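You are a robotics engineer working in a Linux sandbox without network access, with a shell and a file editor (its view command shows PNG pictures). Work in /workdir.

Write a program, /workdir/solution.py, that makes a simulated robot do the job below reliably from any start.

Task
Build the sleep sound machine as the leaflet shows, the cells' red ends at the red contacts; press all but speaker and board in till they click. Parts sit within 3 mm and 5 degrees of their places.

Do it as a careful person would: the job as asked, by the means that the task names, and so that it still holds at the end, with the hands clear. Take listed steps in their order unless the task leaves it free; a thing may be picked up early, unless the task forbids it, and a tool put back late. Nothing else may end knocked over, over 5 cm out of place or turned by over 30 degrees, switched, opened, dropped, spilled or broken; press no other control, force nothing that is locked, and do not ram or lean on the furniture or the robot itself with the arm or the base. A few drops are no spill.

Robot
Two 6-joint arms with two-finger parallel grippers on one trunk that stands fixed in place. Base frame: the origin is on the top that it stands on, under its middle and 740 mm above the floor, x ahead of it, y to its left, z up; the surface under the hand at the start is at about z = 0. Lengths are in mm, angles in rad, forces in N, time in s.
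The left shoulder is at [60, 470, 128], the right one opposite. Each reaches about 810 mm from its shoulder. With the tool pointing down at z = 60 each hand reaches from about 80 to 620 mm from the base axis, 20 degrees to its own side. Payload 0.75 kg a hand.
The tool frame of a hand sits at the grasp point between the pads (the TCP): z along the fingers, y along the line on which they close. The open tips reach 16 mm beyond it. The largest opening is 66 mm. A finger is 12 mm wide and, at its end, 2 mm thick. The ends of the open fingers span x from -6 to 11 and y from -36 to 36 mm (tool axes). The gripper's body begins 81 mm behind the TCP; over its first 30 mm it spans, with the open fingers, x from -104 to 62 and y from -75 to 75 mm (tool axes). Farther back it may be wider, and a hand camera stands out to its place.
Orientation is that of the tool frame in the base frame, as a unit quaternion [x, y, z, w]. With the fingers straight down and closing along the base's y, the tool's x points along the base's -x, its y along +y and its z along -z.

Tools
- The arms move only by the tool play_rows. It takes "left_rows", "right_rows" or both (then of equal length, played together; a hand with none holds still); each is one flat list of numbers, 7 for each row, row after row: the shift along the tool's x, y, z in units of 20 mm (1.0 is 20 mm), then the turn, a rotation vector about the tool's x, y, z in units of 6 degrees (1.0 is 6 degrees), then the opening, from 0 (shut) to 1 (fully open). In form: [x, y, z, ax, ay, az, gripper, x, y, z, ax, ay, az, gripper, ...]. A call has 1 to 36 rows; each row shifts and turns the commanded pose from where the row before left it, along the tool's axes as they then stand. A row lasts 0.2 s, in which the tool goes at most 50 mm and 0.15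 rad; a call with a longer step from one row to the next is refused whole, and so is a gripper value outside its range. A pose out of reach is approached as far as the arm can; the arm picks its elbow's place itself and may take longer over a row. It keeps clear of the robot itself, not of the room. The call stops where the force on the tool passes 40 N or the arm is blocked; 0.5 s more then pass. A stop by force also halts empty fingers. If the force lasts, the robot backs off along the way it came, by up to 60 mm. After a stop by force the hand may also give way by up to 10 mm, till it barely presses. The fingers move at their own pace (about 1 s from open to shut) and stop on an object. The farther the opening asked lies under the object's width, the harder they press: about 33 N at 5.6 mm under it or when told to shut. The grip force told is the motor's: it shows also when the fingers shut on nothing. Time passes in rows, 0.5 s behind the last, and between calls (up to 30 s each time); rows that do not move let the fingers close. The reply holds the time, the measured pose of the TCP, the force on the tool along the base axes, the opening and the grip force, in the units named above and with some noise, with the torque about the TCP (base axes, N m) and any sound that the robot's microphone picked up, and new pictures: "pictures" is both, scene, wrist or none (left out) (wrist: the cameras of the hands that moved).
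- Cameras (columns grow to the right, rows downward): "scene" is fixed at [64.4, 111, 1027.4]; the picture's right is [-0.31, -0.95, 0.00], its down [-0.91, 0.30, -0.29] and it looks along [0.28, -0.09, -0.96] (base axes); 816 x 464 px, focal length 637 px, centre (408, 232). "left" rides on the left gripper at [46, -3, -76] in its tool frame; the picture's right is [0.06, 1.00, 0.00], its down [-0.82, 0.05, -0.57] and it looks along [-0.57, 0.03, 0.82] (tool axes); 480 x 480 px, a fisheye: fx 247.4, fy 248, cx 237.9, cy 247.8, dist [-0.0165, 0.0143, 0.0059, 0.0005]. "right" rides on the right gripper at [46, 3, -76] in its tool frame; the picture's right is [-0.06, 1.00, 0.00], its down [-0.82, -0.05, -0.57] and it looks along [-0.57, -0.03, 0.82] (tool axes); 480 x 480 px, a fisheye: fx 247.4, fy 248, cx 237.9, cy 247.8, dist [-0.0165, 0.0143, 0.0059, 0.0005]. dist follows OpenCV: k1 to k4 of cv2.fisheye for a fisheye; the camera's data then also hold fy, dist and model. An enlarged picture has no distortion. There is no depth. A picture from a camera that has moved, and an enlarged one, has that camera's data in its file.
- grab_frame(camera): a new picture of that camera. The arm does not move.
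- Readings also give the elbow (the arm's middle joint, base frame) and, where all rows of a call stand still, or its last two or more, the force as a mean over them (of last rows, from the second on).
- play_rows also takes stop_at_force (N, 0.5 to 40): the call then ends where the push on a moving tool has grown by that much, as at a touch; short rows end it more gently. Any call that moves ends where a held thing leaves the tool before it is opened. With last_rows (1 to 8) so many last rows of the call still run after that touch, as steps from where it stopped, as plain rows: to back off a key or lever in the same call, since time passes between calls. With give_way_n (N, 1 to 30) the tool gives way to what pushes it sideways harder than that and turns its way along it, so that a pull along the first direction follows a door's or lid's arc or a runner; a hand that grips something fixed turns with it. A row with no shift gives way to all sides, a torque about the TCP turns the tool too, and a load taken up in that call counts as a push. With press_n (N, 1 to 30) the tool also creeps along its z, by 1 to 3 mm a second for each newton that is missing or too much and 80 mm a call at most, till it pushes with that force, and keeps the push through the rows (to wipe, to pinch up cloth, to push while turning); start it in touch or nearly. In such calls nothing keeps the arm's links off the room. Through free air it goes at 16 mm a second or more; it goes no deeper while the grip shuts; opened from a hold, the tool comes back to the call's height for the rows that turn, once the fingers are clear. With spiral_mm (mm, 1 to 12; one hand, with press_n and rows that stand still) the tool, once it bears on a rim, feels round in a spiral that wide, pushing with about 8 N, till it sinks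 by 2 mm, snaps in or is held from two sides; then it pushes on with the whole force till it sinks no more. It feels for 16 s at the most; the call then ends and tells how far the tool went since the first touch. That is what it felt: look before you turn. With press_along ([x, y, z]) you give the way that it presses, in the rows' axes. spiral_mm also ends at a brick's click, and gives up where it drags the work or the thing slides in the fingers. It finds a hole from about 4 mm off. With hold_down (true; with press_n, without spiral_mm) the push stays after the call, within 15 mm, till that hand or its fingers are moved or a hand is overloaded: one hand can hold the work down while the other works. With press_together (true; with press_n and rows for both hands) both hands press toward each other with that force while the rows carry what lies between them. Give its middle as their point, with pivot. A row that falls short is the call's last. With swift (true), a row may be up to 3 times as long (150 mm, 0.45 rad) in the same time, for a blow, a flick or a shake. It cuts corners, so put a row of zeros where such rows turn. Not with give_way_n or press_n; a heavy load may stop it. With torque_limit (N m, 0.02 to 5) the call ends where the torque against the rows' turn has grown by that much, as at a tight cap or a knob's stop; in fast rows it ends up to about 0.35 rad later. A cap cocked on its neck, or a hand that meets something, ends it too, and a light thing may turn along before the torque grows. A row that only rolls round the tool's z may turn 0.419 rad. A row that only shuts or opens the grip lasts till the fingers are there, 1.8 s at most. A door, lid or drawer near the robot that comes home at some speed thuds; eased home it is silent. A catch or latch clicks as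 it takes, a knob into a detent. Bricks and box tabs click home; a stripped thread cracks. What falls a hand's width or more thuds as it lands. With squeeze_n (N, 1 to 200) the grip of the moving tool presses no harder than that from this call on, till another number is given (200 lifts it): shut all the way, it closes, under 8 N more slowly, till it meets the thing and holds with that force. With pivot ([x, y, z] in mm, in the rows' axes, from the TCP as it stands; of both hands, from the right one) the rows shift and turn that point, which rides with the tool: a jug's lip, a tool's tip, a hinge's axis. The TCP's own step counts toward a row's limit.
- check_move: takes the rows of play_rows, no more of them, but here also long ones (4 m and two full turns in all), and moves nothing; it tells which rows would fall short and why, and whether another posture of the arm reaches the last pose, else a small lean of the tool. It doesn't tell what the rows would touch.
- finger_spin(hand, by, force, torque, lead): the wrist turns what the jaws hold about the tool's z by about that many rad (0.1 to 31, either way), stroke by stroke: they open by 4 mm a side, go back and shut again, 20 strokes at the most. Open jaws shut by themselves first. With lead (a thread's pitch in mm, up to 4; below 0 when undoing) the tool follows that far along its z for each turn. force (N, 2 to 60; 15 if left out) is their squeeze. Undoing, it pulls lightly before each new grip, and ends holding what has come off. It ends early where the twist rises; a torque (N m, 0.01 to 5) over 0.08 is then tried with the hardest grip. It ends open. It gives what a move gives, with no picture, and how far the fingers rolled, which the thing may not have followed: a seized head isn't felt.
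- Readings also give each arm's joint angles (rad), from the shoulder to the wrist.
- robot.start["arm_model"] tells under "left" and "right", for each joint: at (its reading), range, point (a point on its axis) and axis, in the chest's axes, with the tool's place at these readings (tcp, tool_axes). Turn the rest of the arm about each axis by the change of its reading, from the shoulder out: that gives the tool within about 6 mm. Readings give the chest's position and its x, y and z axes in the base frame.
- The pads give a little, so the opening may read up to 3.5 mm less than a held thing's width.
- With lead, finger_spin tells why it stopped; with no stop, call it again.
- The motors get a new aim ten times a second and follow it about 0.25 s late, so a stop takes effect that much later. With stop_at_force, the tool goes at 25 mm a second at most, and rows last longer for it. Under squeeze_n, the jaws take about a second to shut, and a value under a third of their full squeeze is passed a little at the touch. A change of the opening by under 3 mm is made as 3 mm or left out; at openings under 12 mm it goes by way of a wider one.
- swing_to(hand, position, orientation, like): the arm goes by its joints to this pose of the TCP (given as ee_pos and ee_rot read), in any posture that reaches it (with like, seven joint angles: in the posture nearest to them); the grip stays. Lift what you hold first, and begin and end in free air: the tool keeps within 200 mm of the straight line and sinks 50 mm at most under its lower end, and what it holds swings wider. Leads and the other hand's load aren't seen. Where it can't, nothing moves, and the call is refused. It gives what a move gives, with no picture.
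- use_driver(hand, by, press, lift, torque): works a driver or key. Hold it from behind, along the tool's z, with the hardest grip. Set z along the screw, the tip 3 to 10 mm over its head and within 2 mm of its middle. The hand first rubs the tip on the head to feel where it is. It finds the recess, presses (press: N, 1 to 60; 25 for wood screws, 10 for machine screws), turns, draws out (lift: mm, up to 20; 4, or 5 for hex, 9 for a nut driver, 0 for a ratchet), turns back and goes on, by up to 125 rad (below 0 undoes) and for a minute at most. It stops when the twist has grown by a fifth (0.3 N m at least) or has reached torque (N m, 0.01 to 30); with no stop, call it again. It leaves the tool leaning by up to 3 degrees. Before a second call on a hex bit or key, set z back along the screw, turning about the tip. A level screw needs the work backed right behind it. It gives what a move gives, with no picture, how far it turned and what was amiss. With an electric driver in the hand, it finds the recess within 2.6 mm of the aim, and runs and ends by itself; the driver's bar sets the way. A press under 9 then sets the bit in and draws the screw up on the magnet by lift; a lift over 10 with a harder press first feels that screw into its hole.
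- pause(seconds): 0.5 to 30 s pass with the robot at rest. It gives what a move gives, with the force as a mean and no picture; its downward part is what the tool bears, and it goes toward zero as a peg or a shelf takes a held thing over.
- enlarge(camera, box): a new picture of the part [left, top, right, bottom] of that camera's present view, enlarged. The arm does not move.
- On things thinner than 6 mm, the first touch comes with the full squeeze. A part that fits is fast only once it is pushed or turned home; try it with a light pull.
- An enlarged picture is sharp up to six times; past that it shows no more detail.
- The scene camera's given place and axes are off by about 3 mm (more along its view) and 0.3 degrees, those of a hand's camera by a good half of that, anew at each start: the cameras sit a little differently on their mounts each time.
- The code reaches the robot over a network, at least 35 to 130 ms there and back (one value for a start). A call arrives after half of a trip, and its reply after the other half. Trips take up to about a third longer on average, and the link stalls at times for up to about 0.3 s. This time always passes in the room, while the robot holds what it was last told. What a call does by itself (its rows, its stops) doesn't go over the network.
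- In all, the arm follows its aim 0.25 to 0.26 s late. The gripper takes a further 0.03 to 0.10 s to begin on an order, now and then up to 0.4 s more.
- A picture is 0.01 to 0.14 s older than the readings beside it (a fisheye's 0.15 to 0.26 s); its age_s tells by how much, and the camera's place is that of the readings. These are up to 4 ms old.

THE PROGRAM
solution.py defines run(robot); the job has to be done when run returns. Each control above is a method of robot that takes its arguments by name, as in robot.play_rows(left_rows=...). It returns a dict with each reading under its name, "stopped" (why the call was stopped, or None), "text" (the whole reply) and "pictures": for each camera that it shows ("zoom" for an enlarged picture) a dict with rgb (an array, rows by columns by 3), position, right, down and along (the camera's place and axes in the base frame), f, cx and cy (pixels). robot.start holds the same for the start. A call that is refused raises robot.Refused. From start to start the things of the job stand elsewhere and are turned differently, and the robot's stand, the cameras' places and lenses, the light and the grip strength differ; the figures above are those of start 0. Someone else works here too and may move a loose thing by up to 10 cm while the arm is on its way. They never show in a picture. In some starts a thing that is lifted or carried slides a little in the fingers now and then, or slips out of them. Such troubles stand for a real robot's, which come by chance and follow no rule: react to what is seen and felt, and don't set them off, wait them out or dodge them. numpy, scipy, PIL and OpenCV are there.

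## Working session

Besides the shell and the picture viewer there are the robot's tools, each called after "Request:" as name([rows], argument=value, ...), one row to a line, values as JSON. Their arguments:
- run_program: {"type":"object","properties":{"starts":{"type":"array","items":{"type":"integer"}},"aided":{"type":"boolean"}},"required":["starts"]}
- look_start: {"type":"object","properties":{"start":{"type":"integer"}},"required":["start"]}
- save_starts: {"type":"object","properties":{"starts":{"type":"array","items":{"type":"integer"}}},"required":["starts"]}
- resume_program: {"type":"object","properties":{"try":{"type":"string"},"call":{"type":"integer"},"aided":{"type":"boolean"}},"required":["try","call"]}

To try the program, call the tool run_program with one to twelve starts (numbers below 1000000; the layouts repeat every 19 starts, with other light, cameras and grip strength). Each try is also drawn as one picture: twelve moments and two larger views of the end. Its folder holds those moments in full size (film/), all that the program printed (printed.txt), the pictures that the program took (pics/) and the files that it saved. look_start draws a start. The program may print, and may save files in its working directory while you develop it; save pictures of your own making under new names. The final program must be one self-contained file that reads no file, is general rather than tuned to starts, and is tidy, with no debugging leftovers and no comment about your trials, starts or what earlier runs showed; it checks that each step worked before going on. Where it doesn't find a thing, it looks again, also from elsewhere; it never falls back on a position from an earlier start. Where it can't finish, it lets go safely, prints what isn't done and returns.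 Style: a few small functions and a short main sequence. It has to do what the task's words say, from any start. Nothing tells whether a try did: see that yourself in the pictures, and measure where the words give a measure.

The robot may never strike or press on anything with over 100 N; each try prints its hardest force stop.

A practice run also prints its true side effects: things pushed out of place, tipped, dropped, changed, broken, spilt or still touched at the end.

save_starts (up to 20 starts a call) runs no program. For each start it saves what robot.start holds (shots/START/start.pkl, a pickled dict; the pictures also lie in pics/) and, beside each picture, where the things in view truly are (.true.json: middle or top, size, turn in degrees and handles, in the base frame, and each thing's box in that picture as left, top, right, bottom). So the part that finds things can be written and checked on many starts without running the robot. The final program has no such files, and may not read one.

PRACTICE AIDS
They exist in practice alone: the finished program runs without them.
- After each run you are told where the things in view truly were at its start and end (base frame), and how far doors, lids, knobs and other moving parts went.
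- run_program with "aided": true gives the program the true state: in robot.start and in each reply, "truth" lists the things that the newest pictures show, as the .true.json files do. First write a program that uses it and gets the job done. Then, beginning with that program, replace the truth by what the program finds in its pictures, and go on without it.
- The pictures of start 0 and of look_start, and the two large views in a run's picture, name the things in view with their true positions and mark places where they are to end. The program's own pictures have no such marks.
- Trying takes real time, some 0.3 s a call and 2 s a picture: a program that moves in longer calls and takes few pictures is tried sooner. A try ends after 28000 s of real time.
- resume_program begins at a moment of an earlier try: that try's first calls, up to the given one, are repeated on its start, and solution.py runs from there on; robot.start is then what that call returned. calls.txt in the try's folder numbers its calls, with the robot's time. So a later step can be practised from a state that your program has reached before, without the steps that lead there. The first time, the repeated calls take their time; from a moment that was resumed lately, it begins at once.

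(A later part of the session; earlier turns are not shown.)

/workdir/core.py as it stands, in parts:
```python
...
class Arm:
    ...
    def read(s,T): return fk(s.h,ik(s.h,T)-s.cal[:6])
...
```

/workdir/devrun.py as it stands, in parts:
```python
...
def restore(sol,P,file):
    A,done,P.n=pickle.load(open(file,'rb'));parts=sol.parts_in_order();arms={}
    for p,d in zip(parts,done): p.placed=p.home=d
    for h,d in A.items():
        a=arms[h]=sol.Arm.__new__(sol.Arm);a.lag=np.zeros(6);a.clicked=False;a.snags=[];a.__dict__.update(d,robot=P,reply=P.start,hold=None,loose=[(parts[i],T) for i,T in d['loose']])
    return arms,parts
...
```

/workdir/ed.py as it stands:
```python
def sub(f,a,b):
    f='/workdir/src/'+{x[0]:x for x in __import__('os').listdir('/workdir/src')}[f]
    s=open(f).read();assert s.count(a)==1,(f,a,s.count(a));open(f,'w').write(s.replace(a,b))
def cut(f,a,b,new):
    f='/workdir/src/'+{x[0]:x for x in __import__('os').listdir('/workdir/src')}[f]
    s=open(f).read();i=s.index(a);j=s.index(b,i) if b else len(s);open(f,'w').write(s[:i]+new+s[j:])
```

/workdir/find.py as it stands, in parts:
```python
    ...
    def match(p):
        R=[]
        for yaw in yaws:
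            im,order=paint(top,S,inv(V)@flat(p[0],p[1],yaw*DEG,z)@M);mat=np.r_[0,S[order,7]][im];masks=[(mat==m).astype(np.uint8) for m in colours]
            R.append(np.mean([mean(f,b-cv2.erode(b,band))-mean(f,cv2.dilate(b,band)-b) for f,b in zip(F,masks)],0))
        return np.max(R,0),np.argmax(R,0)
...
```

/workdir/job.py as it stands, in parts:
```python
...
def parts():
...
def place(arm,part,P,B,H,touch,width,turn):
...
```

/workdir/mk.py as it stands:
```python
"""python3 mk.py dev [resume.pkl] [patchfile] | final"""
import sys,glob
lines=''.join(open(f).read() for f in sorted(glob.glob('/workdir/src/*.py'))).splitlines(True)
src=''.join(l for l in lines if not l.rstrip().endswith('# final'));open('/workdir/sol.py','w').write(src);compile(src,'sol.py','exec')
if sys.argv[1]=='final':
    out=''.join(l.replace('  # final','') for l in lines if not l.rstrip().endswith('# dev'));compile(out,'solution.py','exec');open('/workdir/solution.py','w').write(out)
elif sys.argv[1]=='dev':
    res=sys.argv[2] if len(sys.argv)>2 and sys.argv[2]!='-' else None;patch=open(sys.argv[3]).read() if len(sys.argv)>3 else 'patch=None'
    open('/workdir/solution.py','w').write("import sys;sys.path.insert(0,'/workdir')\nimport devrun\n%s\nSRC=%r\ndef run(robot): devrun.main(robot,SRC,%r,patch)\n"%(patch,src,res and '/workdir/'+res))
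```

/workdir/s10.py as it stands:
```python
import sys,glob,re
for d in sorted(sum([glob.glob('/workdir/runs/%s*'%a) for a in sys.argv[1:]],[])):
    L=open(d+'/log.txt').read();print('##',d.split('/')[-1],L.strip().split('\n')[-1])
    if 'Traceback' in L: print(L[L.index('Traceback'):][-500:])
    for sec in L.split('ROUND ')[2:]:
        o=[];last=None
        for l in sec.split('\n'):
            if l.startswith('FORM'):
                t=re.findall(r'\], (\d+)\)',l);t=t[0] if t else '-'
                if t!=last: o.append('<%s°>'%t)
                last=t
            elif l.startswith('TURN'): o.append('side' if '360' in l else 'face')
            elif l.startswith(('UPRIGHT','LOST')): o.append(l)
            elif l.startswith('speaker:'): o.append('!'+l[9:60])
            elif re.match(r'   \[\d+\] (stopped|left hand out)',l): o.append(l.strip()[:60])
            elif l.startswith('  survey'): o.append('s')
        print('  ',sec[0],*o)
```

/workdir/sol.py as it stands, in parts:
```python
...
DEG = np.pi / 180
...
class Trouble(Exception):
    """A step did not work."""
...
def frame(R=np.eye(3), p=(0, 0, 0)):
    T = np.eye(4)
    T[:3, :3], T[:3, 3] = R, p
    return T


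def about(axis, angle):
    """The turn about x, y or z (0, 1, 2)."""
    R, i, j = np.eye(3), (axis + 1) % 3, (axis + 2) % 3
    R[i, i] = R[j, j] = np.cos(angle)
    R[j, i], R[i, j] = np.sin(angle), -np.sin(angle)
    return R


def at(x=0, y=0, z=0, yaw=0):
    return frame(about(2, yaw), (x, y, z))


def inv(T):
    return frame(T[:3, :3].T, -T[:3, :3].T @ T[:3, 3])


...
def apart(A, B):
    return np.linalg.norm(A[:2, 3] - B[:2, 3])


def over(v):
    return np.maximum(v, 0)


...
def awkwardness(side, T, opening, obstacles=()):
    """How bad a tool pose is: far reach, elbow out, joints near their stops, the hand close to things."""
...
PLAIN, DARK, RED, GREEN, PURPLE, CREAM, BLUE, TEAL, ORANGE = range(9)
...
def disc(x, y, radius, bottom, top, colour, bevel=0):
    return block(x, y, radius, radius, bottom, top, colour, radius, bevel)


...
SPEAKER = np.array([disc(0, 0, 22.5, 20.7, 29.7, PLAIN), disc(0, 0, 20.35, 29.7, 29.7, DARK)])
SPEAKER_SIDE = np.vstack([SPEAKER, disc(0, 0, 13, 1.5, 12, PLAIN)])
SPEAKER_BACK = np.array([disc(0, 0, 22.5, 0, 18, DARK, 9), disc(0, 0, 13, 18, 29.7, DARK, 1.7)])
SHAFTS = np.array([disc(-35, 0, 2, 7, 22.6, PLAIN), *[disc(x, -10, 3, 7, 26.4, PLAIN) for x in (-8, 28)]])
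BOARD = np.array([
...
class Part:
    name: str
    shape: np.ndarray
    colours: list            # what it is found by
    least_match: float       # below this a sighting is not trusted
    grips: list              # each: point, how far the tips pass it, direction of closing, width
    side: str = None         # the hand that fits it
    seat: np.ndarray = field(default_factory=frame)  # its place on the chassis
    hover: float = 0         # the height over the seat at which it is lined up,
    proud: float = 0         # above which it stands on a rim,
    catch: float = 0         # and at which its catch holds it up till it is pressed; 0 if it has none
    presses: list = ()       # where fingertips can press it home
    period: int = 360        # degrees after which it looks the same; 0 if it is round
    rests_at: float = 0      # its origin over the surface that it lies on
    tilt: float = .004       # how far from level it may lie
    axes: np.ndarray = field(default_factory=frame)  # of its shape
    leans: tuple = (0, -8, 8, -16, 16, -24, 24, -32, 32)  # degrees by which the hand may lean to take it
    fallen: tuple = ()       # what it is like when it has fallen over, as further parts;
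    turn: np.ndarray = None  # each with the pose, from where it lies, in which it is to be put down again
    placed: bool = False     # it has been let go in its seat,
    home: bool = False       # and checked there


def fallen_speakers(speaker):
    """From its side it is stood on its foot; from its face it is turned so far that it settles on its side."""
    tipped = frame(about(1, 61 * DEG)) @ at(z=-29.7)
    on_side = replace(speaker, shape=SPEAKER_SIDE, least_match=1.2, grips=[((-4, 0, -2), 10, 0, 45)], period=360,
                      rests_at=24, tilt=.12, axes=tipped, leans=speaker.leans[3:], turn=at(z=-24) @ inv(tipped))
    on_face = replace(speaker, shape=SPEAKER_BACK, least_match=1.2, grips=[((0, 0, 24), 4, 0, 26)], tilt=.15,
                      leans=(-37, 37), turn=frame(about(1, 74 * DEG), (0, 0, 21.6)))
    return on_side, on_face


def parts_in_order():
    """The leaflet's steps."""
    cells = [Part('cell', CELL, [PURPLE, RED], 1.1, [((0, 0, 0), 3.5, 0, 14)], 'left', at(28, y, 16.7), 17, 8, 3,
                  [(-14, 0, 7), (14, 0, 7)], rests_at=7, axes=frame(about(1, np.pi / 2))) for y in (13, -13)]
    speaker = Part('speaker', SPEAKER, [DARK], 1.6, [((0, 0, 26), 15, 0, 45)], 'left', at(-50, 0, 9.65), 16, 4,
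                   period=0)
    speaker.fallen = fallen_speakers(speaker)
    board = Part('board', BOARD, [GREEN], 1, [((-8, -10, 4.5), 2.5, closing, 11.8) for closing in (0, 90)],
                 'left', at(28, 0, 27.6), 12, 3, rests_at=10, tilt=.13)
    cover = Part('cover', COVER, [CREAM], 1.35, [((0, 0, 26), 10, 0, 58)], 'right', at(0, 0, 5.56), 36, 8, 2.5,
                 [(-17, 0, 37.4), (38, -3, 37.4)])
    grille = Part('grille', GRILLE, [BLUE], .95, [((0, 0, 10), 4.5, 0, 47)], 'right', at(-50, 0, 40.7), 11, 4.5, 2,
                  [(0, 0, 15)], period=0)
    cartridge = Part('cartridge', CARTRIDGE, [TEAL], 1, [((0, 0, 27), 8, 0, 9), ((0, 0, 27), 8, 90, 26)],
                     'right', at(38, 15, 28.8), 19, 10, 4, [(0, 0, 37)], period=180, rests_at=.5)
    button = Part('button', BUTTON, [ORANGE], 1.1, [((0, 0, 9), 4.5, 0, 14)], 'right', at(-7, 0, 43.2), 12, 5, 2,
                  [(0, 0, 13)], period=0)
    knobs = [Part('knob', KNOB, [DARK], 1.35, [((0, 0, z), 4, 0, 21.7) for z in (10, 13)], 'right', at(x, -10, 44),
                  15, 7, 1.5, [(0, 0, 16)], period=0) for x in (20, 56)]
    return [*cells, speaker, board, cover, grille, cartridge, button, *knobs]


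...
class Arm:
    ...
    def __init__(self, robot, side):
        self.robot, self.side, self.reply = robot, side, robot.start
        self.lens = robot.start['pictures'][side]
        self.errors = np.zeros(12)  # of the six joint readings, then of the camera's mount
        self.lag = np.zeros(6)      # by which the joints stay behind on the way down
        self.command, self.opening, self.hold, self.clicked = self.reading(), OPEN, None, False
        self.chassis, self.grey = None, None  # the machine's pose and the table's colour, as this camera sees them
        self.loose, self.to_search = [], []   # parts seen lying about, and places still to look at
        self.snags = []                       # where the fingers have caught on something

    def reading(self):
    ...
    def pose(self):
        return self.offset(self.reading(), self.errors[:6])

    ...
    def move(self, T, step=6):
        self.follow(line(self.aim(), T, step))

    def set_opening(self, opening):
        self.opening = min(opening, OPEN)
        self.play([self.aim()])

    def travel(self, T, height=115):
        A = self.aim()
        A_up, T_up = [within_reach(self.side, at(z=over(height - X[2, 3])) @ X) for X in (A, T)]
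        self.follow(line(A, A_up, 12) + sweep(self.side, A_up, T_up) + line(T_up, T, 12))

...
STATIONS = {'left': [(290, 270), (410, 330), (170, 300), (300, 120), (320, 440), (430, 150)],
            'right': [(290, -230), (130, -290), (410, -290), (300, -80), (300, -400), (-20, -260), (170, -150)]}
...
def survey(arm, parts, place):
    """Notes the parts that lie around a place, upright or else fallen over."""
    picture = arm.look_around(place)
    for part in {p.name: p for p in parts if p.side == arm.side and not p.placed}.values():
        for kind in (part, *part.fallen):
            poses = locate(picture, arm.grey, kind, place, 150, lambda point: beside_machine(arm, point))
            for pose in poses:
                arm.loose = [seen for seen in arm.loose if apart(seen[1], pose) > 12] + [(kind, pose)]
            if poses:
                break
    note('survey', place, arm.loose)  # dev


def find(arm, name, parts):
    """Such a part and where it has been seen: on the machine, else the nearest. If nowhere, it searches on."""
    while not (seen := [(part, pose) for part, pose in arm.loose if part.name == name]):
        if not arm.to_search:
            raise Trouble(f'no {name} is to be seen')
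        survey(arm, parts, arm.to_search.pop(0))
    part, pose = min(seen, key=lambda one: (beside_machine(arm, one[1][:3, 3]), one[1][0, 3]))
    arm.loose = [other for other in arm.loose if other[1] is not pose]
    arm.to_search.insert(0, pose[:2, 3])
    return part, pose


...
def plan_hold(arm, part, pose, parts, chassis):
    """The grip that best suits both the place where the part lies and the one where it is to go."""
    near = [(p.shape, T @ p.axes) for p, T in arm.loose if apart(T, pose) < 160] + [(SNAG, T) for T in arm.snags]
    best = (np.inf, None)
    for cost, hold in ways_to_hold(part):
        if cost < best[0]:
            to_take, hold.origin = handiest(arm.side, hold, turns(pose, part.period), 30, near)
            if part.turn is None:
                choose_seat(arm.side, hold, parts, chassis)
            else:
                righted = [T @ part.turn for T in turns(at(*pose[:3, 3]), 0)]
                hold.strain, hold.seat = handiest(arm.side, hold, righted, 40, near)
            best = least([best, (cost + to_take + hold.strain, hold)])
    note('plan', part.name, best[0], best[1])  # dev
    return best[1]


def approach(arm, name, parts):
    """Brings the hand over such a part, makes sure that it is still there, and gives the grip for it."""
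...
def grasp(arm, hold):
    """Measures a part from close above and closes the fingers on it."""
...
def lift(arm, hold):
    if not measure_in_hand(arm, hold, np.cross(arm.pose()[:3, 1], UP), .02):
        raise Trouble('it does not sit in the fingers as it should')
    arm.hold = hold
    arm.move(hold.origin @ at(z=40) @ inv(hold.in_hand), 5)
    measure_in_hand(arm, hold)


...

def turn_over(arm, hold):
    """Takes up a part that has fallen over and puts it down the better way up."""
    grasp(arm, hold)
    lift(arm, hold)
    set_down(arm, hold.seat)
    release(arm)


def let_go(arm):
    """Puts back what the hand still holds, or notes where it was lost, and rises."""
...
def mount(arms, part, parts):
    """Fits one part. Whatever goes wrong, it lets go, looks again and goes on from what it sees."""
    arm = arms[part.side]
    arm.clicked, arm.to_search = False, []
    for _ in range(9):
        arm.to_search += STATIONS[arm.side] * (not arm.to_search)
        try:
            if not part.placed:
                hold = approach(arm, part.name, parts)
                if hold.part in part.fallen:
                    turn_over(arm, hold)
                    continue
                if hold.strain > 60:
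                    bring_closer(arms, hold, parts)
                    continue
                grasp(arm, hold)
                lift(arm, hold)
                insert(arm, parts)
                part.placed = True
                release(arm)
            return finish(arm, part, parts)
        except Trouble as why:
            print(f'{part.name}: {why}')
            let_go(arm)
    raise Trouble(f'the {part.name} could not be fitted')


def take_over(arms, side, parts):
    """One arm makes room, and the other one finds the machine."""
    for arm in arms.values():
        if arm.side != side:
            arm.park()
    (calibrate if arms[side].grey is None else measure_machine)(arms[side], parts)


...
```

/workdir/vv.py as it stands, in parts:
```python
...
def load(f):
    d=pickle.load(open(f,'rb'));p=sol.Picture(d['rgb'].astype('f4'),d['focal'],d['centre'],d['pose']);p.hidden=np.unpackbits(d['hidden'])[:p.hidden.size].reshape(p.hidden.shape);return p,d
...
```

```bash
cd /workdir && ls -la fallen_scores.pkl; cat > t15.py <<'E'
import pickle,numpy as np,collections
R=pickle.load(open('fallen_scores.pkl','rb'));print(len(R))
up=collections.defaultdict(list)
for f,side,k,c,e,p in R:
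    if k==0 and c+e>1.6: up[f].append(p)
for k in (0,1,2):
  for sd in ('left','right'):
    L=sorted([(round(c+e,2),c,e,f[5:],p,'UP' if up[f] else '') for f,side,kk,c,e,p in R if kk==k and side==sd and not any(np.hypot(p[0]-u[0],p[1]-u[1])<40 for u in up[f])],reverse=True)
    print('form',k,sd,len(L))
    for l in L[:6]: print('  ',*l)
for k in (1,2):
    L=sorted([round(c+e,2) for f,side,kk,c,e,p in R if kk==k and any(np.hypot(p[0]-u[0],p[1]-u[1])<40 for u in up[f])]);print('on upright speaker, form',k,L[:3],L[-5:])
print('upright',sorted(round(c+e,2) for f,side,k,c,e,p in R if k==0 and c+e>1.6)[:8])
E
python3 t15.py | sed 's/np.float64//g'
```

```text
-rw-r--r-- 1 agent agent 78740 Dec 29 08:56 fallen_scores.pkl
893
form 0 left 80
   1.22 0.8 0.42 046_start134/dev/0040.pkl [227.0, 236.0, 5.0] 
   1.13 0.75 0.38 042_start101/dev/0040.pkl [228.0, 249.0, 4.0] 
   1.08 0.74 0.34 041_start58/dev/0040.pkl [483.0, 204.0, -0.0] 
   1.07 0.6 0.47 041_start3/dev/0040.pkl [474.0, 165.0, 0.0] 
   1.04 0.57 0.47 046_start127/dev/0040.pkl [321.0, 122.0, 0.0] UP
   1.01 0.41 0.6 041_start60/dev/0040.pkl [468.0, 165.0, 0.0] 
form 0 right 128
   1.16 0.67 0.49 041_start60/dev/0238.pkl [347.0, 2.0, -0.0] 
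   1.06 0.72 0.34 041_start54/dev/0234.pkl [391.0, -7.0, 0.0] 
   1.06 0.45 0.61 041_start54/dev/0234.pkl [328.0, -217.0, 1.0] 
   1.04 0.56 0.48 041_start59/dev/0361.pkl [436.0, -116.0, 1.0] 
   1.03 0.74 0.29 042_start105/dev/0196.pkl [348.0, -9.0, 0.0] UP
   1.03 0.56 0.47 046_start135/dev/0368.pkl [436.0, -117.0, 0.0] 
form 1 left 74
   2.14 1.32 0.82 041_start58/dev/0040.pkl [224.0, 233.0, 32.0] 
   1.79 0.92 0.87 042_start101/dev/0040.pkl [225.0, 246.0, 32.0] 
   1.63 0.94 0.69 046_start134/dev/0040.pkl [474.0, 197.0, 33.0] 
   1.56 0.92 0.64 041_start58/dev/0040.pkl [473.0, 198.0, 35.0] 
   1.48 0.88 0.6 042_start112/dev/0040.pkl [225.0, 249.0, 22.0] 
   1.47 0.77 0.7 041_start60/dev/0040.pkl [474.0, 183.0, 18.0] 
form 1 right 201
   1.78 1.03 0.75 041_start58/dev/0357.pkl [467.0, -82.0, 8.0] 
   1.76 1.11 0.65 046_start128/dev/0208.pkl [394.0, -264.0, 38.0] UP
   1.75 0.76 0.99 041_start59/dev/0202.pkl [428.0, -127.0, 43.0] 
   1.73 1.07 0.66 046_start125/dev/0210.pkl [388.0, -272.0, 47.0] UP
   1.73 0.81 0.92 041_start59/dev/0361.pkl [426.0, -128.0, 45.0] 
   1.73 0.78 0.95 046_start135/dev/0368.pkl [426.0, -128.0, 43.0] 
form 2 left 75
   1.26 0.77 0.49 041_start60/dev/0040.pkl [227.0, 248.0, 43.0] 
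   1.25 0.78 0.47 046_start131/dev/0040.pkl [227.0, 256.0, 40.0] 
   1.23 0.75 0.48 046_start134/dev/0040.pkl [227.0, 235.0, 36.0] 
   1.23 0.74 0.49 042_start101/dev/0040.pkl [227.0, 248.0, 39.0] 
   1.21 0.74 0.47 041_start55/dev/0058.pkl [227.0, 255.0, 39.0] 
   1.2 0.64 0.56 042_start111/dev/0101.pkl [341.0, 223.0, 48.0] 
form 2 right 127
   1.7 0.53 1.17 041_start60/dev/0238.pkl [351.0, 35.0, -20.0] 
   1.64 0.54 1.1 041_start54/dev/0234.pkl [410.0, 17.0, -23.0] 
   1.26 0.66 0.6 041_start59/dev/0361.pkl [435.0, -116.0, 22.0] 
   1.26 0.63 0.63 042_start108/dev/0367.pkl [454.0, -160.0, 23.0] 
   1.26 0.63 0.63 042_start108/dev/0196.pkl [456.0, -160.0, 22.0] UP
   1.24 0.61 0.63 041_start56/dev/0196.pkl [465.0, -150.0, 16.0] UP
on upright speaker, form 1 [(0.31), (0.44), (0.5)] [(2.53), (2.53), (2.57), (2.76), (2.85)]
on upright speaker, form 2 [(1.22), (1.32), (1.38)] [(1.63), (1.71), (1.72), (1.81), (1.91)]
upright [(1.86), (1.89), (1.93), (1.95), (1.95), (1.97), (1.98), (1.98)]
```

```bash
cd /workdir && grep -h -A1 "^FORM 1" runs/049_*/log.txt | grep match | awk '{print $4,$5,$6,$7,$8,$9}' | tr '\n' ';'; cat > /tmp/e1.py <<'E'
from ed import *
sub('e', '''    """Notes the parts that lie around a place, upright or else fallen over."""''', '''    """Notes the parts that lie around a place. One that a whole search has missed may have fallen over."""''')
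sub('e', '''        for kind in (part, *part.fallen):
''', '''        for kind in (part, *part.fallen) if part.name == arm.missed else (part,):
''')
sub('e', '''        if not arm.to_search:
            raise Trouble(f'no {name} is to be seen')''', '''        if not arm.to_search:
            arm.missed = name
            raise Trouble(f'no {name} is to be seen')''')
sub('d', '''        self.snags = []                       # where the fingers have caught on something
''', '''        self.missed = None                    # the name of a part that was at none of these places
        self.snags = []                       # where the fingers have caught on something
''')
E
PYTHONPATH=. python3 /tmp/e1.py && sed -i 's/a.snags=\[\];/a.snags=[];a.missed=None;/' devrun.py && cat > exp10.py <<'E'
def patch(s):
    import numpy as np
    def build(arms, parts):
        s.take_over(arms,'left',parts);arm=arms['left'];sp=parts[2];rng=np.random.default_rng(int(arm.chassis[0,3]*7))
        inner=s.locate
        def locate(picture,grey,part,*a,**k):
            if part.name=='speaker': print('FORM',0 if part.turn is None else 1+(part.period==0),[(t['centre'],t['tilt']) for t in arm.robot.truth or [] if 'speaker' in t['name'].split()[-1]])
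            return inner(picture,grey,part,*a,**k)
        s.locate=locate;home=None
        for rnd in range(5):
            print('ROUND',rnd);flip=rnd%2==0 and rnd>0
            for _ in range(8):
                arm.to_search+=s.STATIONS['left']*(not arm.to_search)
                try:
                    hold=s.approach(arm,'speaker',parts)
                    if flip and hold.part is sp.fallen[0]:
                        flip=False;print('FLIP')
                        kind=s.replace(hold.part,leans=(-37,37),turn=s.frame(s.about(1,76*s.DEG),(0,0,2)))
                        hold=s.plan_hold(arm,kind,hold.origin,parts,arm.chassis)
                        s.turn_over(arm,hold);continue
                    if hold.part is not sp: print('TURN',hold.part.period);s.turn_over(arm,hold);continue
                    s.grasp(arm,hold);s.lift(arm,hold);break
                except s.Trouble as why: print('speaker:',why);s.let_go(arm)
            else: print('LOST');return
            print('UPRIGHT');home=hold.origin[:3,3] if home is None else home;arm.missed='speaker'
            if rnd==4: s.let_go(arm);return
            for _ in range(300):
                p=home+[*rng.uniform(-35,35,2),35]
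                a=rng.uniform(0,6.3);R=s.about(2,a)@s.about(1,58*s.DEG)@s.about(2,rng.choice([0,np.pi]))@s.about(1,np.pi)
                T=s.frame(R,p+[0,0,20])
                if s.awkwardness('left',T,66)<15 and s.awkwardness('left',s.at(z=48)@T,66)<25: break
            arm.travel(T,150);arm.set_opening(66);arm.hold=None;arm.move(s.at(z=48)@arm.pose());arm.to_search=[home[:2]];arm.loose=[e for e in arm.loose if e[0].name!='speaker']
    s.build=build
E
python3 - <<'E'
t=open('/workdir/s10.py').read()
t=t.replace("elif l.startswith(('UPRIGHT','LOST'))","elif l.startswith(('UPRIGHT','LOST','FLIP'))").replace("(stopped|left hand out)","(stopped|left hand out|the left)")
open('/workdir/s10.py','w').write(t)
E
python3 mk.py dev - exp10.py
```

```text
1.22+0.86 [229.3 226.2 25.4] 137 ;1.19+0.85 [230. 225.7 24.5] 138 ;1.17+0.85 [229.6 225.4 23.2] 138 ;1.18+0.85 [229.8 225.9 24.1] 138 ;1.19+0.86 [229.7 225.4 23.8] 133 ;1.28+1.33 [229.7 225.7 27.8] 144 ;1.14+1.03 [234.1 192.8 23.3] 68 ;1.24+1.39 [234.6 193.4 27.7] 67 ;1.29+0.87 [251.5 216.5 24.2] 129 ;1.12+1.35 [251.8 216.9 28.1] 137 ;1.24+0.81 [278.7 241.4 24.4] -173 ;1.28+1.33 [278.6 241.2 27.2] -172 ;1.24+0.87 [231.5 220.3 25.8] 179 ;1.31+1.34 [231.7 220.4 27.7] -171 ;1.24+1.10 [262.1 181.3 26.6] 81 ;1.25+1.38 [262.1 181.1 28.4] 74 ;1.22+0.97 [250.6 200.9 26.7] -144 ;1.29+1.37 [250.9 200.8 28.2] -142 ;1.35+1.04 [227.3 231.8 26.3] 99 ;1.18+1.38 [227.9 231.9 27.9] 104 ;1.23+1.07 [257.4 177.3 26.5] 73 ;1.12+1.38 [257.9 177. 28.3] 78 ;1.18+1.12 [237.8 170.8 26.2] 177 ;1.18+1.34 [237.7 171.4 28.4] 173 ;
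```

Request:
run_program(starts=[0,2,14], aided=true)

```text
start 0: the program ran to its end; ended at 491 s after 164 calls; force stops 0; side effects: none; picture: runs/050_start0/film.png
truly, at the start (base frame, mm): sound machine chassis middle [357.0, 25.0, 17.0], turned 17.0 degrees; small speaker middle [273.0, 222.0, 19.0], turned -89.0 degrees; circuit board middle [371.0, 354.0, 25.0], turned 169.0 degrees; lithium cell middle [248.0, 327.0, 11.0], turned -89.0 degrees; lithium cell middle [293.0, 328.0, 11.0], turned 91.0 degrees; sound machine cover middle [389.0, -260.0, 25.0], turned -96.0 degrees; speaker grille middle [292.0, -195.0, 12.0], turned -96.0 degrees; sound cartridge middle [318.0, -313.0, 23.0], turned -96.0 degrees; power button middle [316.0, -258.0, 11.0], turned -96.0 degrees; control knob middle [267.0, -248.0, 12.0], turned -96.0 degrees; control knob middle [166.0, -340.0, 8.0], turned -150.0 degrees; cover tray middle [332.0, -254.0, 6.0], turned -96.0 degrees; cell tray middle [319.0, 276.0, 7.0], turned -89.0 degrees; leaflet middle [584.0, 38.0, 133.0], turned -95.0 degrees
truly, at the end (base frame, mm): sound machine chassis middle [357.0, 25.0, 17.0], turned 17.0 degrees; small speaker middle [260.0, 189.0, 19.0], turned 132.0 degrees; circuit board middle [372.0, 354.0, 25.0], turned 169.0 degrees; lithium cell middle [248.0, 326.0, 11.0], turned -89.0 degrees; lithium cell middle [293.0, 327.0, 11.0], turned 91.0 degrees; sound machine cover middle [389.0, -260.0, 25.0], turned -96.0 degrees; speaker grille middle [292.0, -195.0, 12.0], turned -96.0 degrees; sound cartridge middle [318.0, -313.0, 23.0], turned -96.0 degrees; power button middle [316.0, -258.0, 11.0], turned -96.0 degrees; control knob middle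 [267.0, -248.0, 12.0], turned -96.0 degrees; control knob middle [166.0, -340.0, 8.0], turned -150.0 degrees; cell tray middle [320.0, 275.0, 7.0], turned -89.0 degrees; cover tray middle [332.0, -254.0, 6.0], turned -96.0 degrees

start 2: the program ran to its end; ended at 770 s after 301 calls; force stops 0; side effects: none; picture: runs/050_start2/film.png
truly, at the start (base frame, mm): sound machine chassis middle [258.0, -24.0, 17.0], turned -89.0 degrees; small speaker middle [189.0, 190.0, 19.0], turned -88.0 degrees; circuit board middle [158.0, 345.0, 25.0], turned 170.0 degrees; lithium cell middle [163.0, 293.0, 11.0], turned -88.0 degrees; lithium cell middle [208.0, 296.0, 11.0], turned 92.0 degrees; sound machine cover middle [278.0, -265.0, 25.0], turned -90.0 degrees; speaker grille middle [175.0, -210.0, 12.0], turned -90.0 degrees; sound cartridge middle [212.0, -325.0, 23.0], turned -90.0 degrees; power button middle [205.0, -270.0, 11.0], turned -90.0 degrees; control knob middle [155.0, -265.0, 12.0], turned -90.0 degrees; control knob middle [70.0, -295.0, 8.0], turned 86.0 degrees; leaflet middle [501.0, -41.0, 133.0], turned -90.0 degrees; cover tray middle [220.0, -265.0, 6.0], turned -90.0 degrees; cell tray middle [235.0, 244.0, 7.0], turned -88.0 degrees
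truly, at the end (base frame, mm): sound machine chassis middle [258.0, -24.0, 17.0], turned -89.0 degrees; small speaker middle [179.0, 158.0, 19.0], turned 116.0 degrees; circuit board middle [158.0, 345.0, 25.0], turned 170.0 degrees; lithium cell middle [163.0, 293.0, 11.0], turned -88.0 degrees; lithium cell middle [208.0, 296.0, 11.0], turned 92.0 degrees; sound machine cover middle [278.0, -265.0, 25.0], turned -90.0 degrees; speaker grille middle [175.0, -210.0, 12.0], turned -90.0 degrees; sound cartridge middle [212.0, -325.0, 23.0], turned -90.0 degrees; power button middle [205.0, -270.0, 11.0], turned -90.0 degrees; control knob middle [155.0, -265.0, 12.0], turned -90.0 degrees; control knob middle [70.0, -295.0, 8.0], turned 86.0 degrees; cell tray middle [235.0, 244.0, 7.0], turned -87.0 degrees; cover tray middle [220.0, -265.0, 6.0], turned -90.0 degrees; leaflet middle [555.0, -94.0, 133.0], turned -104.0 degrees

start 14: the program ran to its end; ended at 829 s after 335 calls; force stops 0; side effects: none; picture: runs/050_start14/film.png
truly, at the start (base frame, mm): sound machine chassis middle [333.0, 17.0, 17.0], turned -91.0 degrees; small speaker middle [290.0, 240.0, 19.0], turned -83.0 degrees; circuit board middle [396.0, 290.0, 26.0], turned -168.0 degrees; lithium cell middle [255.0, 341.0, 11.0], turned -83.0 degrees; lithium cell middle [299.0, 347.0, 11.0], turned 97.0 degrees; sound machine cover middle [380.0, -233.0, 25.0], turned -97.0 degrees; speaker grille middle [284.0, -166.0, 12.0], turned -97.0 degrees; sound cartridge middle [307.0, -285.0, 23.0], turned -97.0 degrees; power button middle [307.0, -229.0, 11.0], turned -97.0 degrees; control knob middle [258.0, -219.0, 12.0], turned -97.0 degrees; control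 knob middle [222.0, -300.0, 12.0], turned 64.0 degrees; cover tray middle [322.0, -226.0, 6.0], turned -97.0 degrees; cell tray middle [331.0, 297.0, 7.0], turned -83.0 degrees; leaflet middle [585.0, 24.0, 133.0], turned -87.0 degrees
truly, at the end (base frame, mm): sound machine chassis middle [333.0, 17.0, 17.0], turned -91.0 degrees; small speaker middle [307.0, 257.0, 19.0], turned -79.0 degrees; circuit board middle [397.0, 290.0, 26.0], turned -167.0 degrees; lithium cell middle [255.0, 340.0, 11.0], turned -83.0 degrees; lithium cell middle [300.0, 346.0, 11.0], turned 97.0 degrees; sound machine cover middle [380.0, -233.0, 25.0], turned -97.0 degrees; speaker grille middle [284.0, -166.0, 12.0], turned -97.0 degrees; sound cartridge middle [307.0, -285.0, 23.0], turned -97.0 degrees; power button middle [307.0, -229.0, 11.0], turned -97.0 degrees; control knob middle [258.0, -219.0, 12.0], turned -97.0 degrees; control knob middle [222.0, -300.0, 12.0], turned 64.0 degrees; cell tray middle [331.0, 297.0, 7.0], turned -83.0 degrees; cover tray middle [322.0, -226.0, 6.0], turned -97.0 degrees
```

```bash
cd /workdir && python3 s10.py 050; grep -n "^   \[" runs/050_start2/log.txt | cut -c1-200 | head; tail -30 runs/050_start0/log.txt | cut -c1-200
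```

```text
## 050_start0 END t 490 calls 164
   1 <61°> s side <0°> s UPRIGHT
   2 <61°> s FLIP <180°> s !no speaker is to be seen s s side !the speaker is no longer under the hand s s s s s s side !the speaker is no longer under the hand [143] left hand out of reach, approached as far as the arm c !the left arm was stopped: out of reach s side !the speaker is no longer under the hand side !the speaker is no longer under the hand s side !the speaker is no longer under the hand LOST
## 050_start14 END t 829 calls 335
   1 <61°> s side <0°> s UPRIGHT
   2 <61°> s FLIP <180°> s s s face <76°> s side <0°> s UPRIGHT
   3 <61°> s side <0°> s UPRIGHT
   4 <61°> s FLIP <180°> s face <61°> s side <0°> s UPRIGHT
## 050_start2 END t 770 calls 301
   1 <61°> s side <0°> s UPRIGHT
   2 <61°> s FLIP <180°> s face <61°> s side <0°> s UPRIGHT
   3 <61°> s side <0°> s UPRIGHT
   4 <61°> s FLIP <180°> s !no speaker is to be seen s side !the left elbow would swing out too far side !the speaker is no longer under the hand side !the fingers are 0.0 mm apart on the speaker s side !the speaker is no longer under the hand side !the speaker is no longer under the hand s s s s s side !the speaker is no longer under the hand LOST
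  fit 149 speaker 0.13 [-3.7  -2.91  0.88 -4.62  1.65 -1.95]
speaker: the speaker is no longer under the hand
  plan speaker 8.4 axis [-0.41  0.   -0.91] w 45
FORM 1 [([260.0, 189.0, 19.0], 180)]
  match 153 speaker 0.61+0.28 [250.7 196.3  20.9] 162
  match 153 speaker 0.51+0.49 [296.3 169.4  13.8] -89
  plan speaker 5.6 axis [-0.28  0.   -0.96] w 45
TURN 360
  fit 155 speaker 0.16 [-2.22 -0.11 -1.81  1.    6.5   0.86]
speaker: the speaker is no longer under the hand
  match 159 cell 0.80+1.11 [248.6 326.9  10.9] -89
  match 159 cell 0.81+0.86 [293.8 328.   10.5] 91
  match 159 cell 0.45+0.36 [249.5 290.6  11.3] 91
FORM 0 [([260.0, 189.0, 19.0], 180)]
  match 159 speaker 0.67+0.30 [336.8 344.3   4.1] -0
  match 159 speaker 0.57+0.46 [257.  194.7   4. ] -0
  match 159 speaker 0.62+0.32 [294.3  37.5  -0.1] 0
FORM 1 [([260.0, 189.0, 19.0], 180)]
  match 159 speaker 0.78+0.48 [250.8 195.2  25.1] 156
  match 159 speaker 0.73+0.38 [358.  339.9  34.3] -64
  match 159 speaker 0.62+0.75 [296.6  30.5  21.6] -76
  match 159 board 0.55+0.77 [370.4 350.7  15.4] 170
  survey [252.37 197.1 ] [('cell', 249, 327), ('cell', 294, 328), ('speaker', 297, 31), ('speaker', 251, 195), ('board', 370, 351)]
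  plan speaker 5.6 axis [-0.28  0.   -0.96] w 45
TURN 360
  fit 161 speaker 0.14 [-2.    0.49  0.48 -0.69 -0.82 -0.38]
speaker: the speaker is no longer under the hand
LOST
The sleep sound machine is built.
END t 490 calls 164
```

View /workdir/runs/050_start2/film.png

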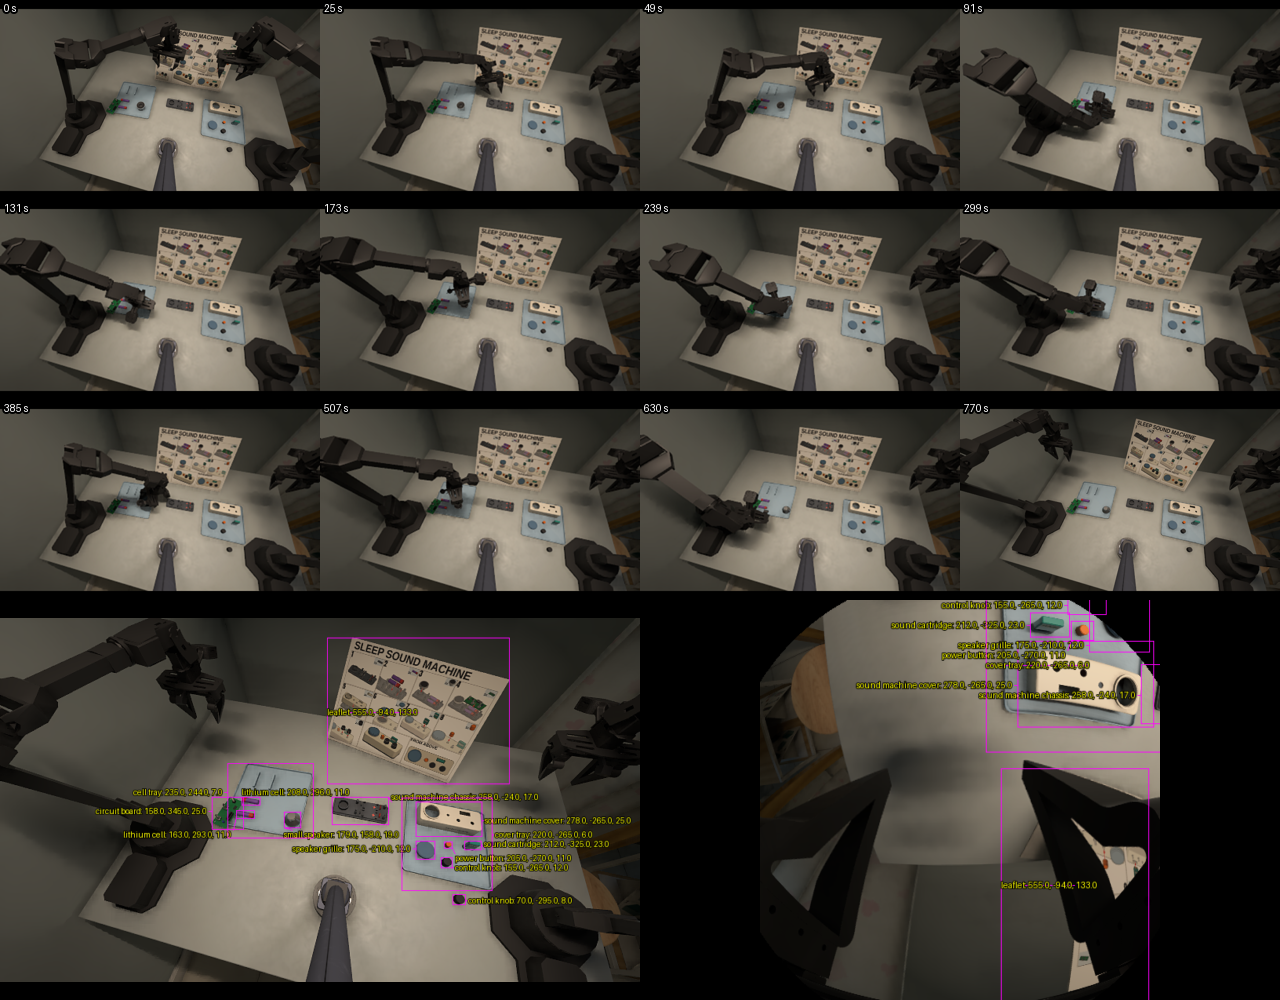

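```bash
cd /workdir && cat > t16.py <<'E'
import sys,glob,re,numpy as np
for d in sorted(sum([glob.glob('/workdir/runs/%s*'%a) for a in sys.argv[1:]],[])):
    form=None;T={1:[],2:[]};F={1:[],2:[]}
    for l in open(d+'/log.txt'):
        m=re.match(r'FORM (\d) (.*)',l)
        if m: form=int(m[1]);tr=eval(m[2])
        m=re.match(r'  match (\d+) speaker (\S+)\+(\S+) \[(.*)\]',l)
        if m and form:
            p=np.array(m[4].split(),float);sc=float(m[2])+float(m[3])
            true=tr and np.hypot(*(p[:2]-tr[0][0][:2]))<25 and ((form==1 and 50<tr[0][1]<100) or (form==2 and tr[0][1]>160))
            (T if true else F)[form].append((round(sc,2),'%s:%s+%s z%.0f'%(m[1],m[2],m[3],p[2])+('' if true else ' @%.0f,%.0f'%tuple(p[:2]))))
    print(d[-12:])
    for k in (1,2): print(' form',k,'true',sorted(T[k])[:8 if k==2 else 3],'\n     false',sorted(F[k])[::-1][:4])
E
python3 t16.py 050; grep -n -B6 -A3 "^TURN" runs/050_start2/log.txt | sed -n '/FORM 1/,$p' | tail -60 | grep -v "match.*cell\|board 0" | cut -c1-170
```

```text
s/050_start0
 form 1 true [(2.0, '39:1.04+0.96 z27'), (2.07, '80:1.24+0.83 z22'), (2.22, '37:1.24+0.98 z26')] 
     false [(1.45, '123:0.78+0.67 z33 @266,206'), (1.37, '159:0.62+0.75 z22 @297,30'), (1.33, '115:0.57+0.76 z31 @295,38'), (1.31, '111:0.79+0.52 z24 @256,200')]
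 form 2 true [(1.13, '107:0.57+0.56 z-8'), (1.13, '121:0.54+0.59 z2'), (1.15, '127:0.57+0.58 z-5')] 
     false [(1.01, '107:0.63+0.38 z24 @344,351'), (0.81, '107:0.47+0.34 z-12 @369,360'), (0.78, '127:0.46+0.32 z-0 @364,356'), (0.71, '127:0.38+0.33 z-25 @403,359')]
/050_start14
 form 1 true [(1.89, '144:1.02+0.87 z27'), (1.96, '282:1.22+0.74 z23'), (1.99, '142:1.09+0.90 z23')] 
     false [(1.17, '282:0.61+0.56 z45 @379,275'), (1.15, '255:0.64+0.51 z61 @372,273'), (1.1, '115:0.69+0.41 z5 @274,218'), (1.05, '111:0.68+0.37 z-10 @278,217')]
 form 2 true [(0.99, '113:0.62+0.37 z5'), (1.0, '109:0.62+0.38 z4'), (1.02, '117:0.64+0.38 z5'), (1.1, '257:0.68+0.42 z5'), (1.38, '111:0.66+0.72 z3'), (1.38, '115:0.66+0.72 z3'), (1.41, '107:0.66+0.75 z2'), (1.49, '255:0.70+0.79 z2')] 
     false [(0.9, '115:0.49+0.41 z-18 @425,300'), (0.88, '111:0.49+0.39 z-20 @426,300'), (0.87, '115:0.52+0.35 z18 @361,282'), (0.87, '107:0.49+0.38 z11 @375,284')]
s/050_start2
 form 1 true [(1.89, '177:1.01+0.88 z24'), (2.09, '134:1.16+0.93 z24'), (2.17, '220:1.10+1.07 z25')] 
     false [(1.81, '278:1.01+0.80 z33 @461,166'), (1.68, '80:1.02+0.66 z-6 @203,234'), (1.6, '278:0.75+0.85 z30 @462,152'), (1.54, '251:1.08+0.46 z8 @442,177')]
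 form 2 true [(0.66, '247:0.31+0.35 z-13'), (0.71, '292:0.34+0.37 z-24'), (1.03, '292:0.46+0.57 z-16'), (1.12, '109:0.69+0.43 z3'), (1.16, '247:0.57+0.59 z-7'), (1.26, '107:0.62+0.64 z2')] 
     false [(0.78, '107:0.50+0.28 z31 @148,342'), (0.71, '107:0.40+0.31 z23 @187,339'), (0.53, '247:0.26+0.27 z55 @154,279')]
239-  fit 181 speaker 1.14 [-0.54 -0.02  0.24  0.02  0.18  1.41]
240-   settle [ 0.1  -1.41 -0.34]
241-   settle [0.25 0.54 1.05]
--
339-  plan speaker 69.8 axis [-0.53  0.   -0.85] w 45
340-FORM 1 [([179.0, 158.0, 19.0], 180)]
341-  match 253 speaker 0.93+0.21 [150.6 333.1  21.3] 114
342-  match 253 speaker 0.39+0.31 [217.9 292.5  15.5] -61
343-  match 253 speaker 0.34+0.32 [175.4 294.   19.5] -6
344-  plan speaker 516.2 axis [-0.41  0.   -0.91] w 45
345:TURN 360
346-speaker: the left elbow would swing out too far
347-  plan speaker 8.4 axis [-0.41  0.   -0.91] w 45
348-FORM 1 [([179.0, 158.0, 19.0], 180)]
349-  match 256 speaker 0.49+0.21 [164.6 142.9  14.2] -94
350-  match 256 speaker 0.66+0.83 [234.1 134.9   0.4] -87
351-  match 256 speaker 0.63+0.26 [176.8 171.   23.2] 175
352-  plan speaker 8.4 axis [-0.41  0.   -0.91] w 45
353:TURN 360
354-  fit 258 speaker 0.13 [-1.98  3.    0.8   2.46  0.05  0.83]
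355-speaker: the speaker is no longer under the hand
356-  plan speaker 122.2 axis [-0.41  0.   -0.91] w 45
357-FORM 1 [([179.0, 158.0, 19.0], 180)]
358-  match 262 speaker 0.78+0.20 [435.9 220.3  34.8] 173
359-  match 262 speaker 0.68+0.62 [433.9 190.2  33.4] 176
360-  plan speaker 12.4 axis [-0.41  0.   -0.91] w 45
361:TURN 360
362-  fit 264 speaker 0.17 [ 3.58 -0.17  1.73 -0.56 -3.89 -0.15]
363-   settle [-2.03  0.38 -3.19]
364-   settle [-0.06  0.04  2.42]
--
372-FORM 1 [([179.0, 158.0, 19.0], 180)]
373-  match 272 speaker 0.80+0.43 [470.9 158.2  25.7] 67
374-  match 272 speaker 0.67+0.55 [476.2  72.8   8.4] 13
375-  match 272 speaker 0.97+0.52 [286.1  27.2  -7.9] -6
376-  survey [441.63 176.72] [('cell', 215, 302), ('board', 164, 350), ('speaker', 286, 27), ('speaker', 471, 158), ('speaker', 476, 73)]
377-  plan speaker 80.5 axis [-0.28  0.   -0.96] w 45
378:TURN 360
379-  fit 274 speaker 0.15 [-2.73 -0.32  2.72  0.95 -0.64 -0.12]
380-speaker: the speaker is no longer under the hand
381-  plan speaker 59.5 axis [-0.41  0.   -0.91] w 45
382-FORM 1 [([179.0, 158.0, 19.0], 180)]
383-  match 278 speaker 1.01+0.80 [460.9 166.2  32.9] -172
384-  match 278 speaker 0.75+0.85 [461.9 151.9  30. ] -179
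385-  plan speaker 28.9 axis [-0.28  0.   -0.96] w 45
386:TURN 360
387-  fit 280 speaker 0.11 [-0.14  1.87  1.92  2.74  1.61  0.62]
388-speaker: the speaker is no longer under the hand
389-  plan speaker 118.7 axis [-0.28  0.   -0.96] w 45
--
437-  plan speaker 9.7 axis [-0.41  0.   -0.91] w 45
438-FORM 1 [([179.0, 158.0, 19.0], 180)]
439-  match 296 speaker 0.73+0.51 [160.9 149.3  28.9] -88
440-  match 296 speaker 0.65+0.48 [216.7 156.4  34.1] -87
441-  match 296 speaker 0.59+0.13 [194.8 199.7  25.6] -148
442-  plan speaker 5.6 axis [-0.28  0.   -0.96] w 45
443:TURN 360
444-  fit 298 speaker 0.12 [ 0.92  0.25  2.41 -0.39 -0.63 -0.16]
445-speaker: the speaker is no longer under the hand
446-LOST
```

```bash
cd /workdir && cat > /tmp/e1.py <<'E'
from ed import *
cut('b', 'def fallen_speakers(speaker):', 'def parts_in_order():', '''def on_its_side(speaker):
    """The speaker as it lies when it has fallen over."""
    tipped = frame(about(1, 61 * DEG)) @ at(z=-29.7)
    return replace(speaker, shape=np.vstack([SPEAKER, disc(0, 0, 13, 1.5, 12, PLAIN)]), least_match=1.83,
                   grips=[((-4, 0, -2), 10, 0, 45)], period=360, rests_at=24, tilt=.12, axes=tipped,
                   leans=speaker.leans[3:], upright=at(z=-24) @ inv(tipped))


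''')
cut('b', 'SPEAKER_SIDE =', 'SHAFTS =', '')
cut('b', '    fallen: tuple = ()', '    placed: bool', '''    fallen: 'Part' = None       # what it is like when it has fallen over;
    upright: np.ndarray = None  # that has the pose, from where it lies, in which it stands again
''')
sub('b', 'speaker.fallen = fallen_speakers(speaker)', 'speaker.fallen = on_its_side(speaker)')
sub('e', '''        for kind in (part, *part.fallen) if part.name == arm.missed else (part,):
''', '''        for kind in (part, part.fallen) if part.fallen and part.name == arm.missed else (part,):
''')
sub('e', 'if part.turn is None:', 'if part.upright is None:')
sub('e', 'T @ part.turn for T', 'T @ part.upright for T')
sub('e', '''def turn_over(arm, hold):
    """Takes up a part that has fallen over and puts it down the better way up."""
''', '''def stand_up(arm, hold):
    """Takes up a part that has fallen over and puts it down upright."""
''')
sub('e', '''                if hold.part in part.fallen:
                    turn_over(arm, hold)''', '''                if hold.part is part.fallen:
                    stand_up(arm, hold)''')
E
PYTHONPATH=. python3 /tmp/e1.py && cat > exp10.py <<'E'
def patch(s):
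    import numpy as np
    def build(arms, parts):
        s.take_over(arms,'left',parts);arm=arms['left'];sp=parts[2];rng=np.random.default_rng(int(arm.chassis[0,3]*11))
        inner=s.locate
        def locate(picture,grey,part,*a,**k):
            if part.name=='speaker': print('FORM',0 if part.upright is None else 1,[(t['centre'],t['tilt']) for t in arm.robot.truth or [] if 'speaker' in t['name'].split()[-1]])
            return inner(picture,grey,part,*a,**k)
        s.locate=locate;home=None
        for rnd in range(5):
            print('ROUND',rnd)
            for _ in range(8):
                arm.to_search+=s.STATIONS['left']*(not arm.to_search)
                try:
                    hold=s.approach(arm,'speaker',parts)
                    if hold.part is not sp: print('TURN',hold.part.period);s.stand_up(arm,hold);continue
                    s.grasp(arm,hold);s.lift(arm,hold);break
                except s.Trouble as why: print('speaker:',why);s.let_go(arm)
            else: print('LOST');return
            print('UPRIGHT');home=hold.origin[:3,3] if home is None else home;arm.missed='speaker' if rnd else None
            if rnd==4: s.let_go(arm);return
            for _ in range(600):
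                p=home+[*rng.uniform(-65,65,2),35]
                a=rng.uniform(0,6.3);R=s.about(2,a)@s.about(1,58*s.DEG)@s.about(2,rng.choice([0,np.pi]))@s.about(1,np.pi)
                T=s.frame(R,p+[0,0,20])
                if s.awkwardness('left',T,66)<15 and s.awkwardness('left',s.at(z=48)@T,66)<25 and all(s.apart(T,X)>(90 if q.name=='board' else 55) for q,X in arm.loose) and s.apart(T,arm.chassis)>130: break
            arm.travel(T,150);arm.set_opening(66);arm.hold=None;arm.move(s.at(z=48)@arm.pose());arm.to_search=[home[:2]];arm.loose=[e for e in arm.loose if e[0].name!='speaker']
    s.build=build
E
python3 mk.py dev - exp10.py; grep -n "turn_over\|\.turn\b" sol.py
```

```text
(no output)
```

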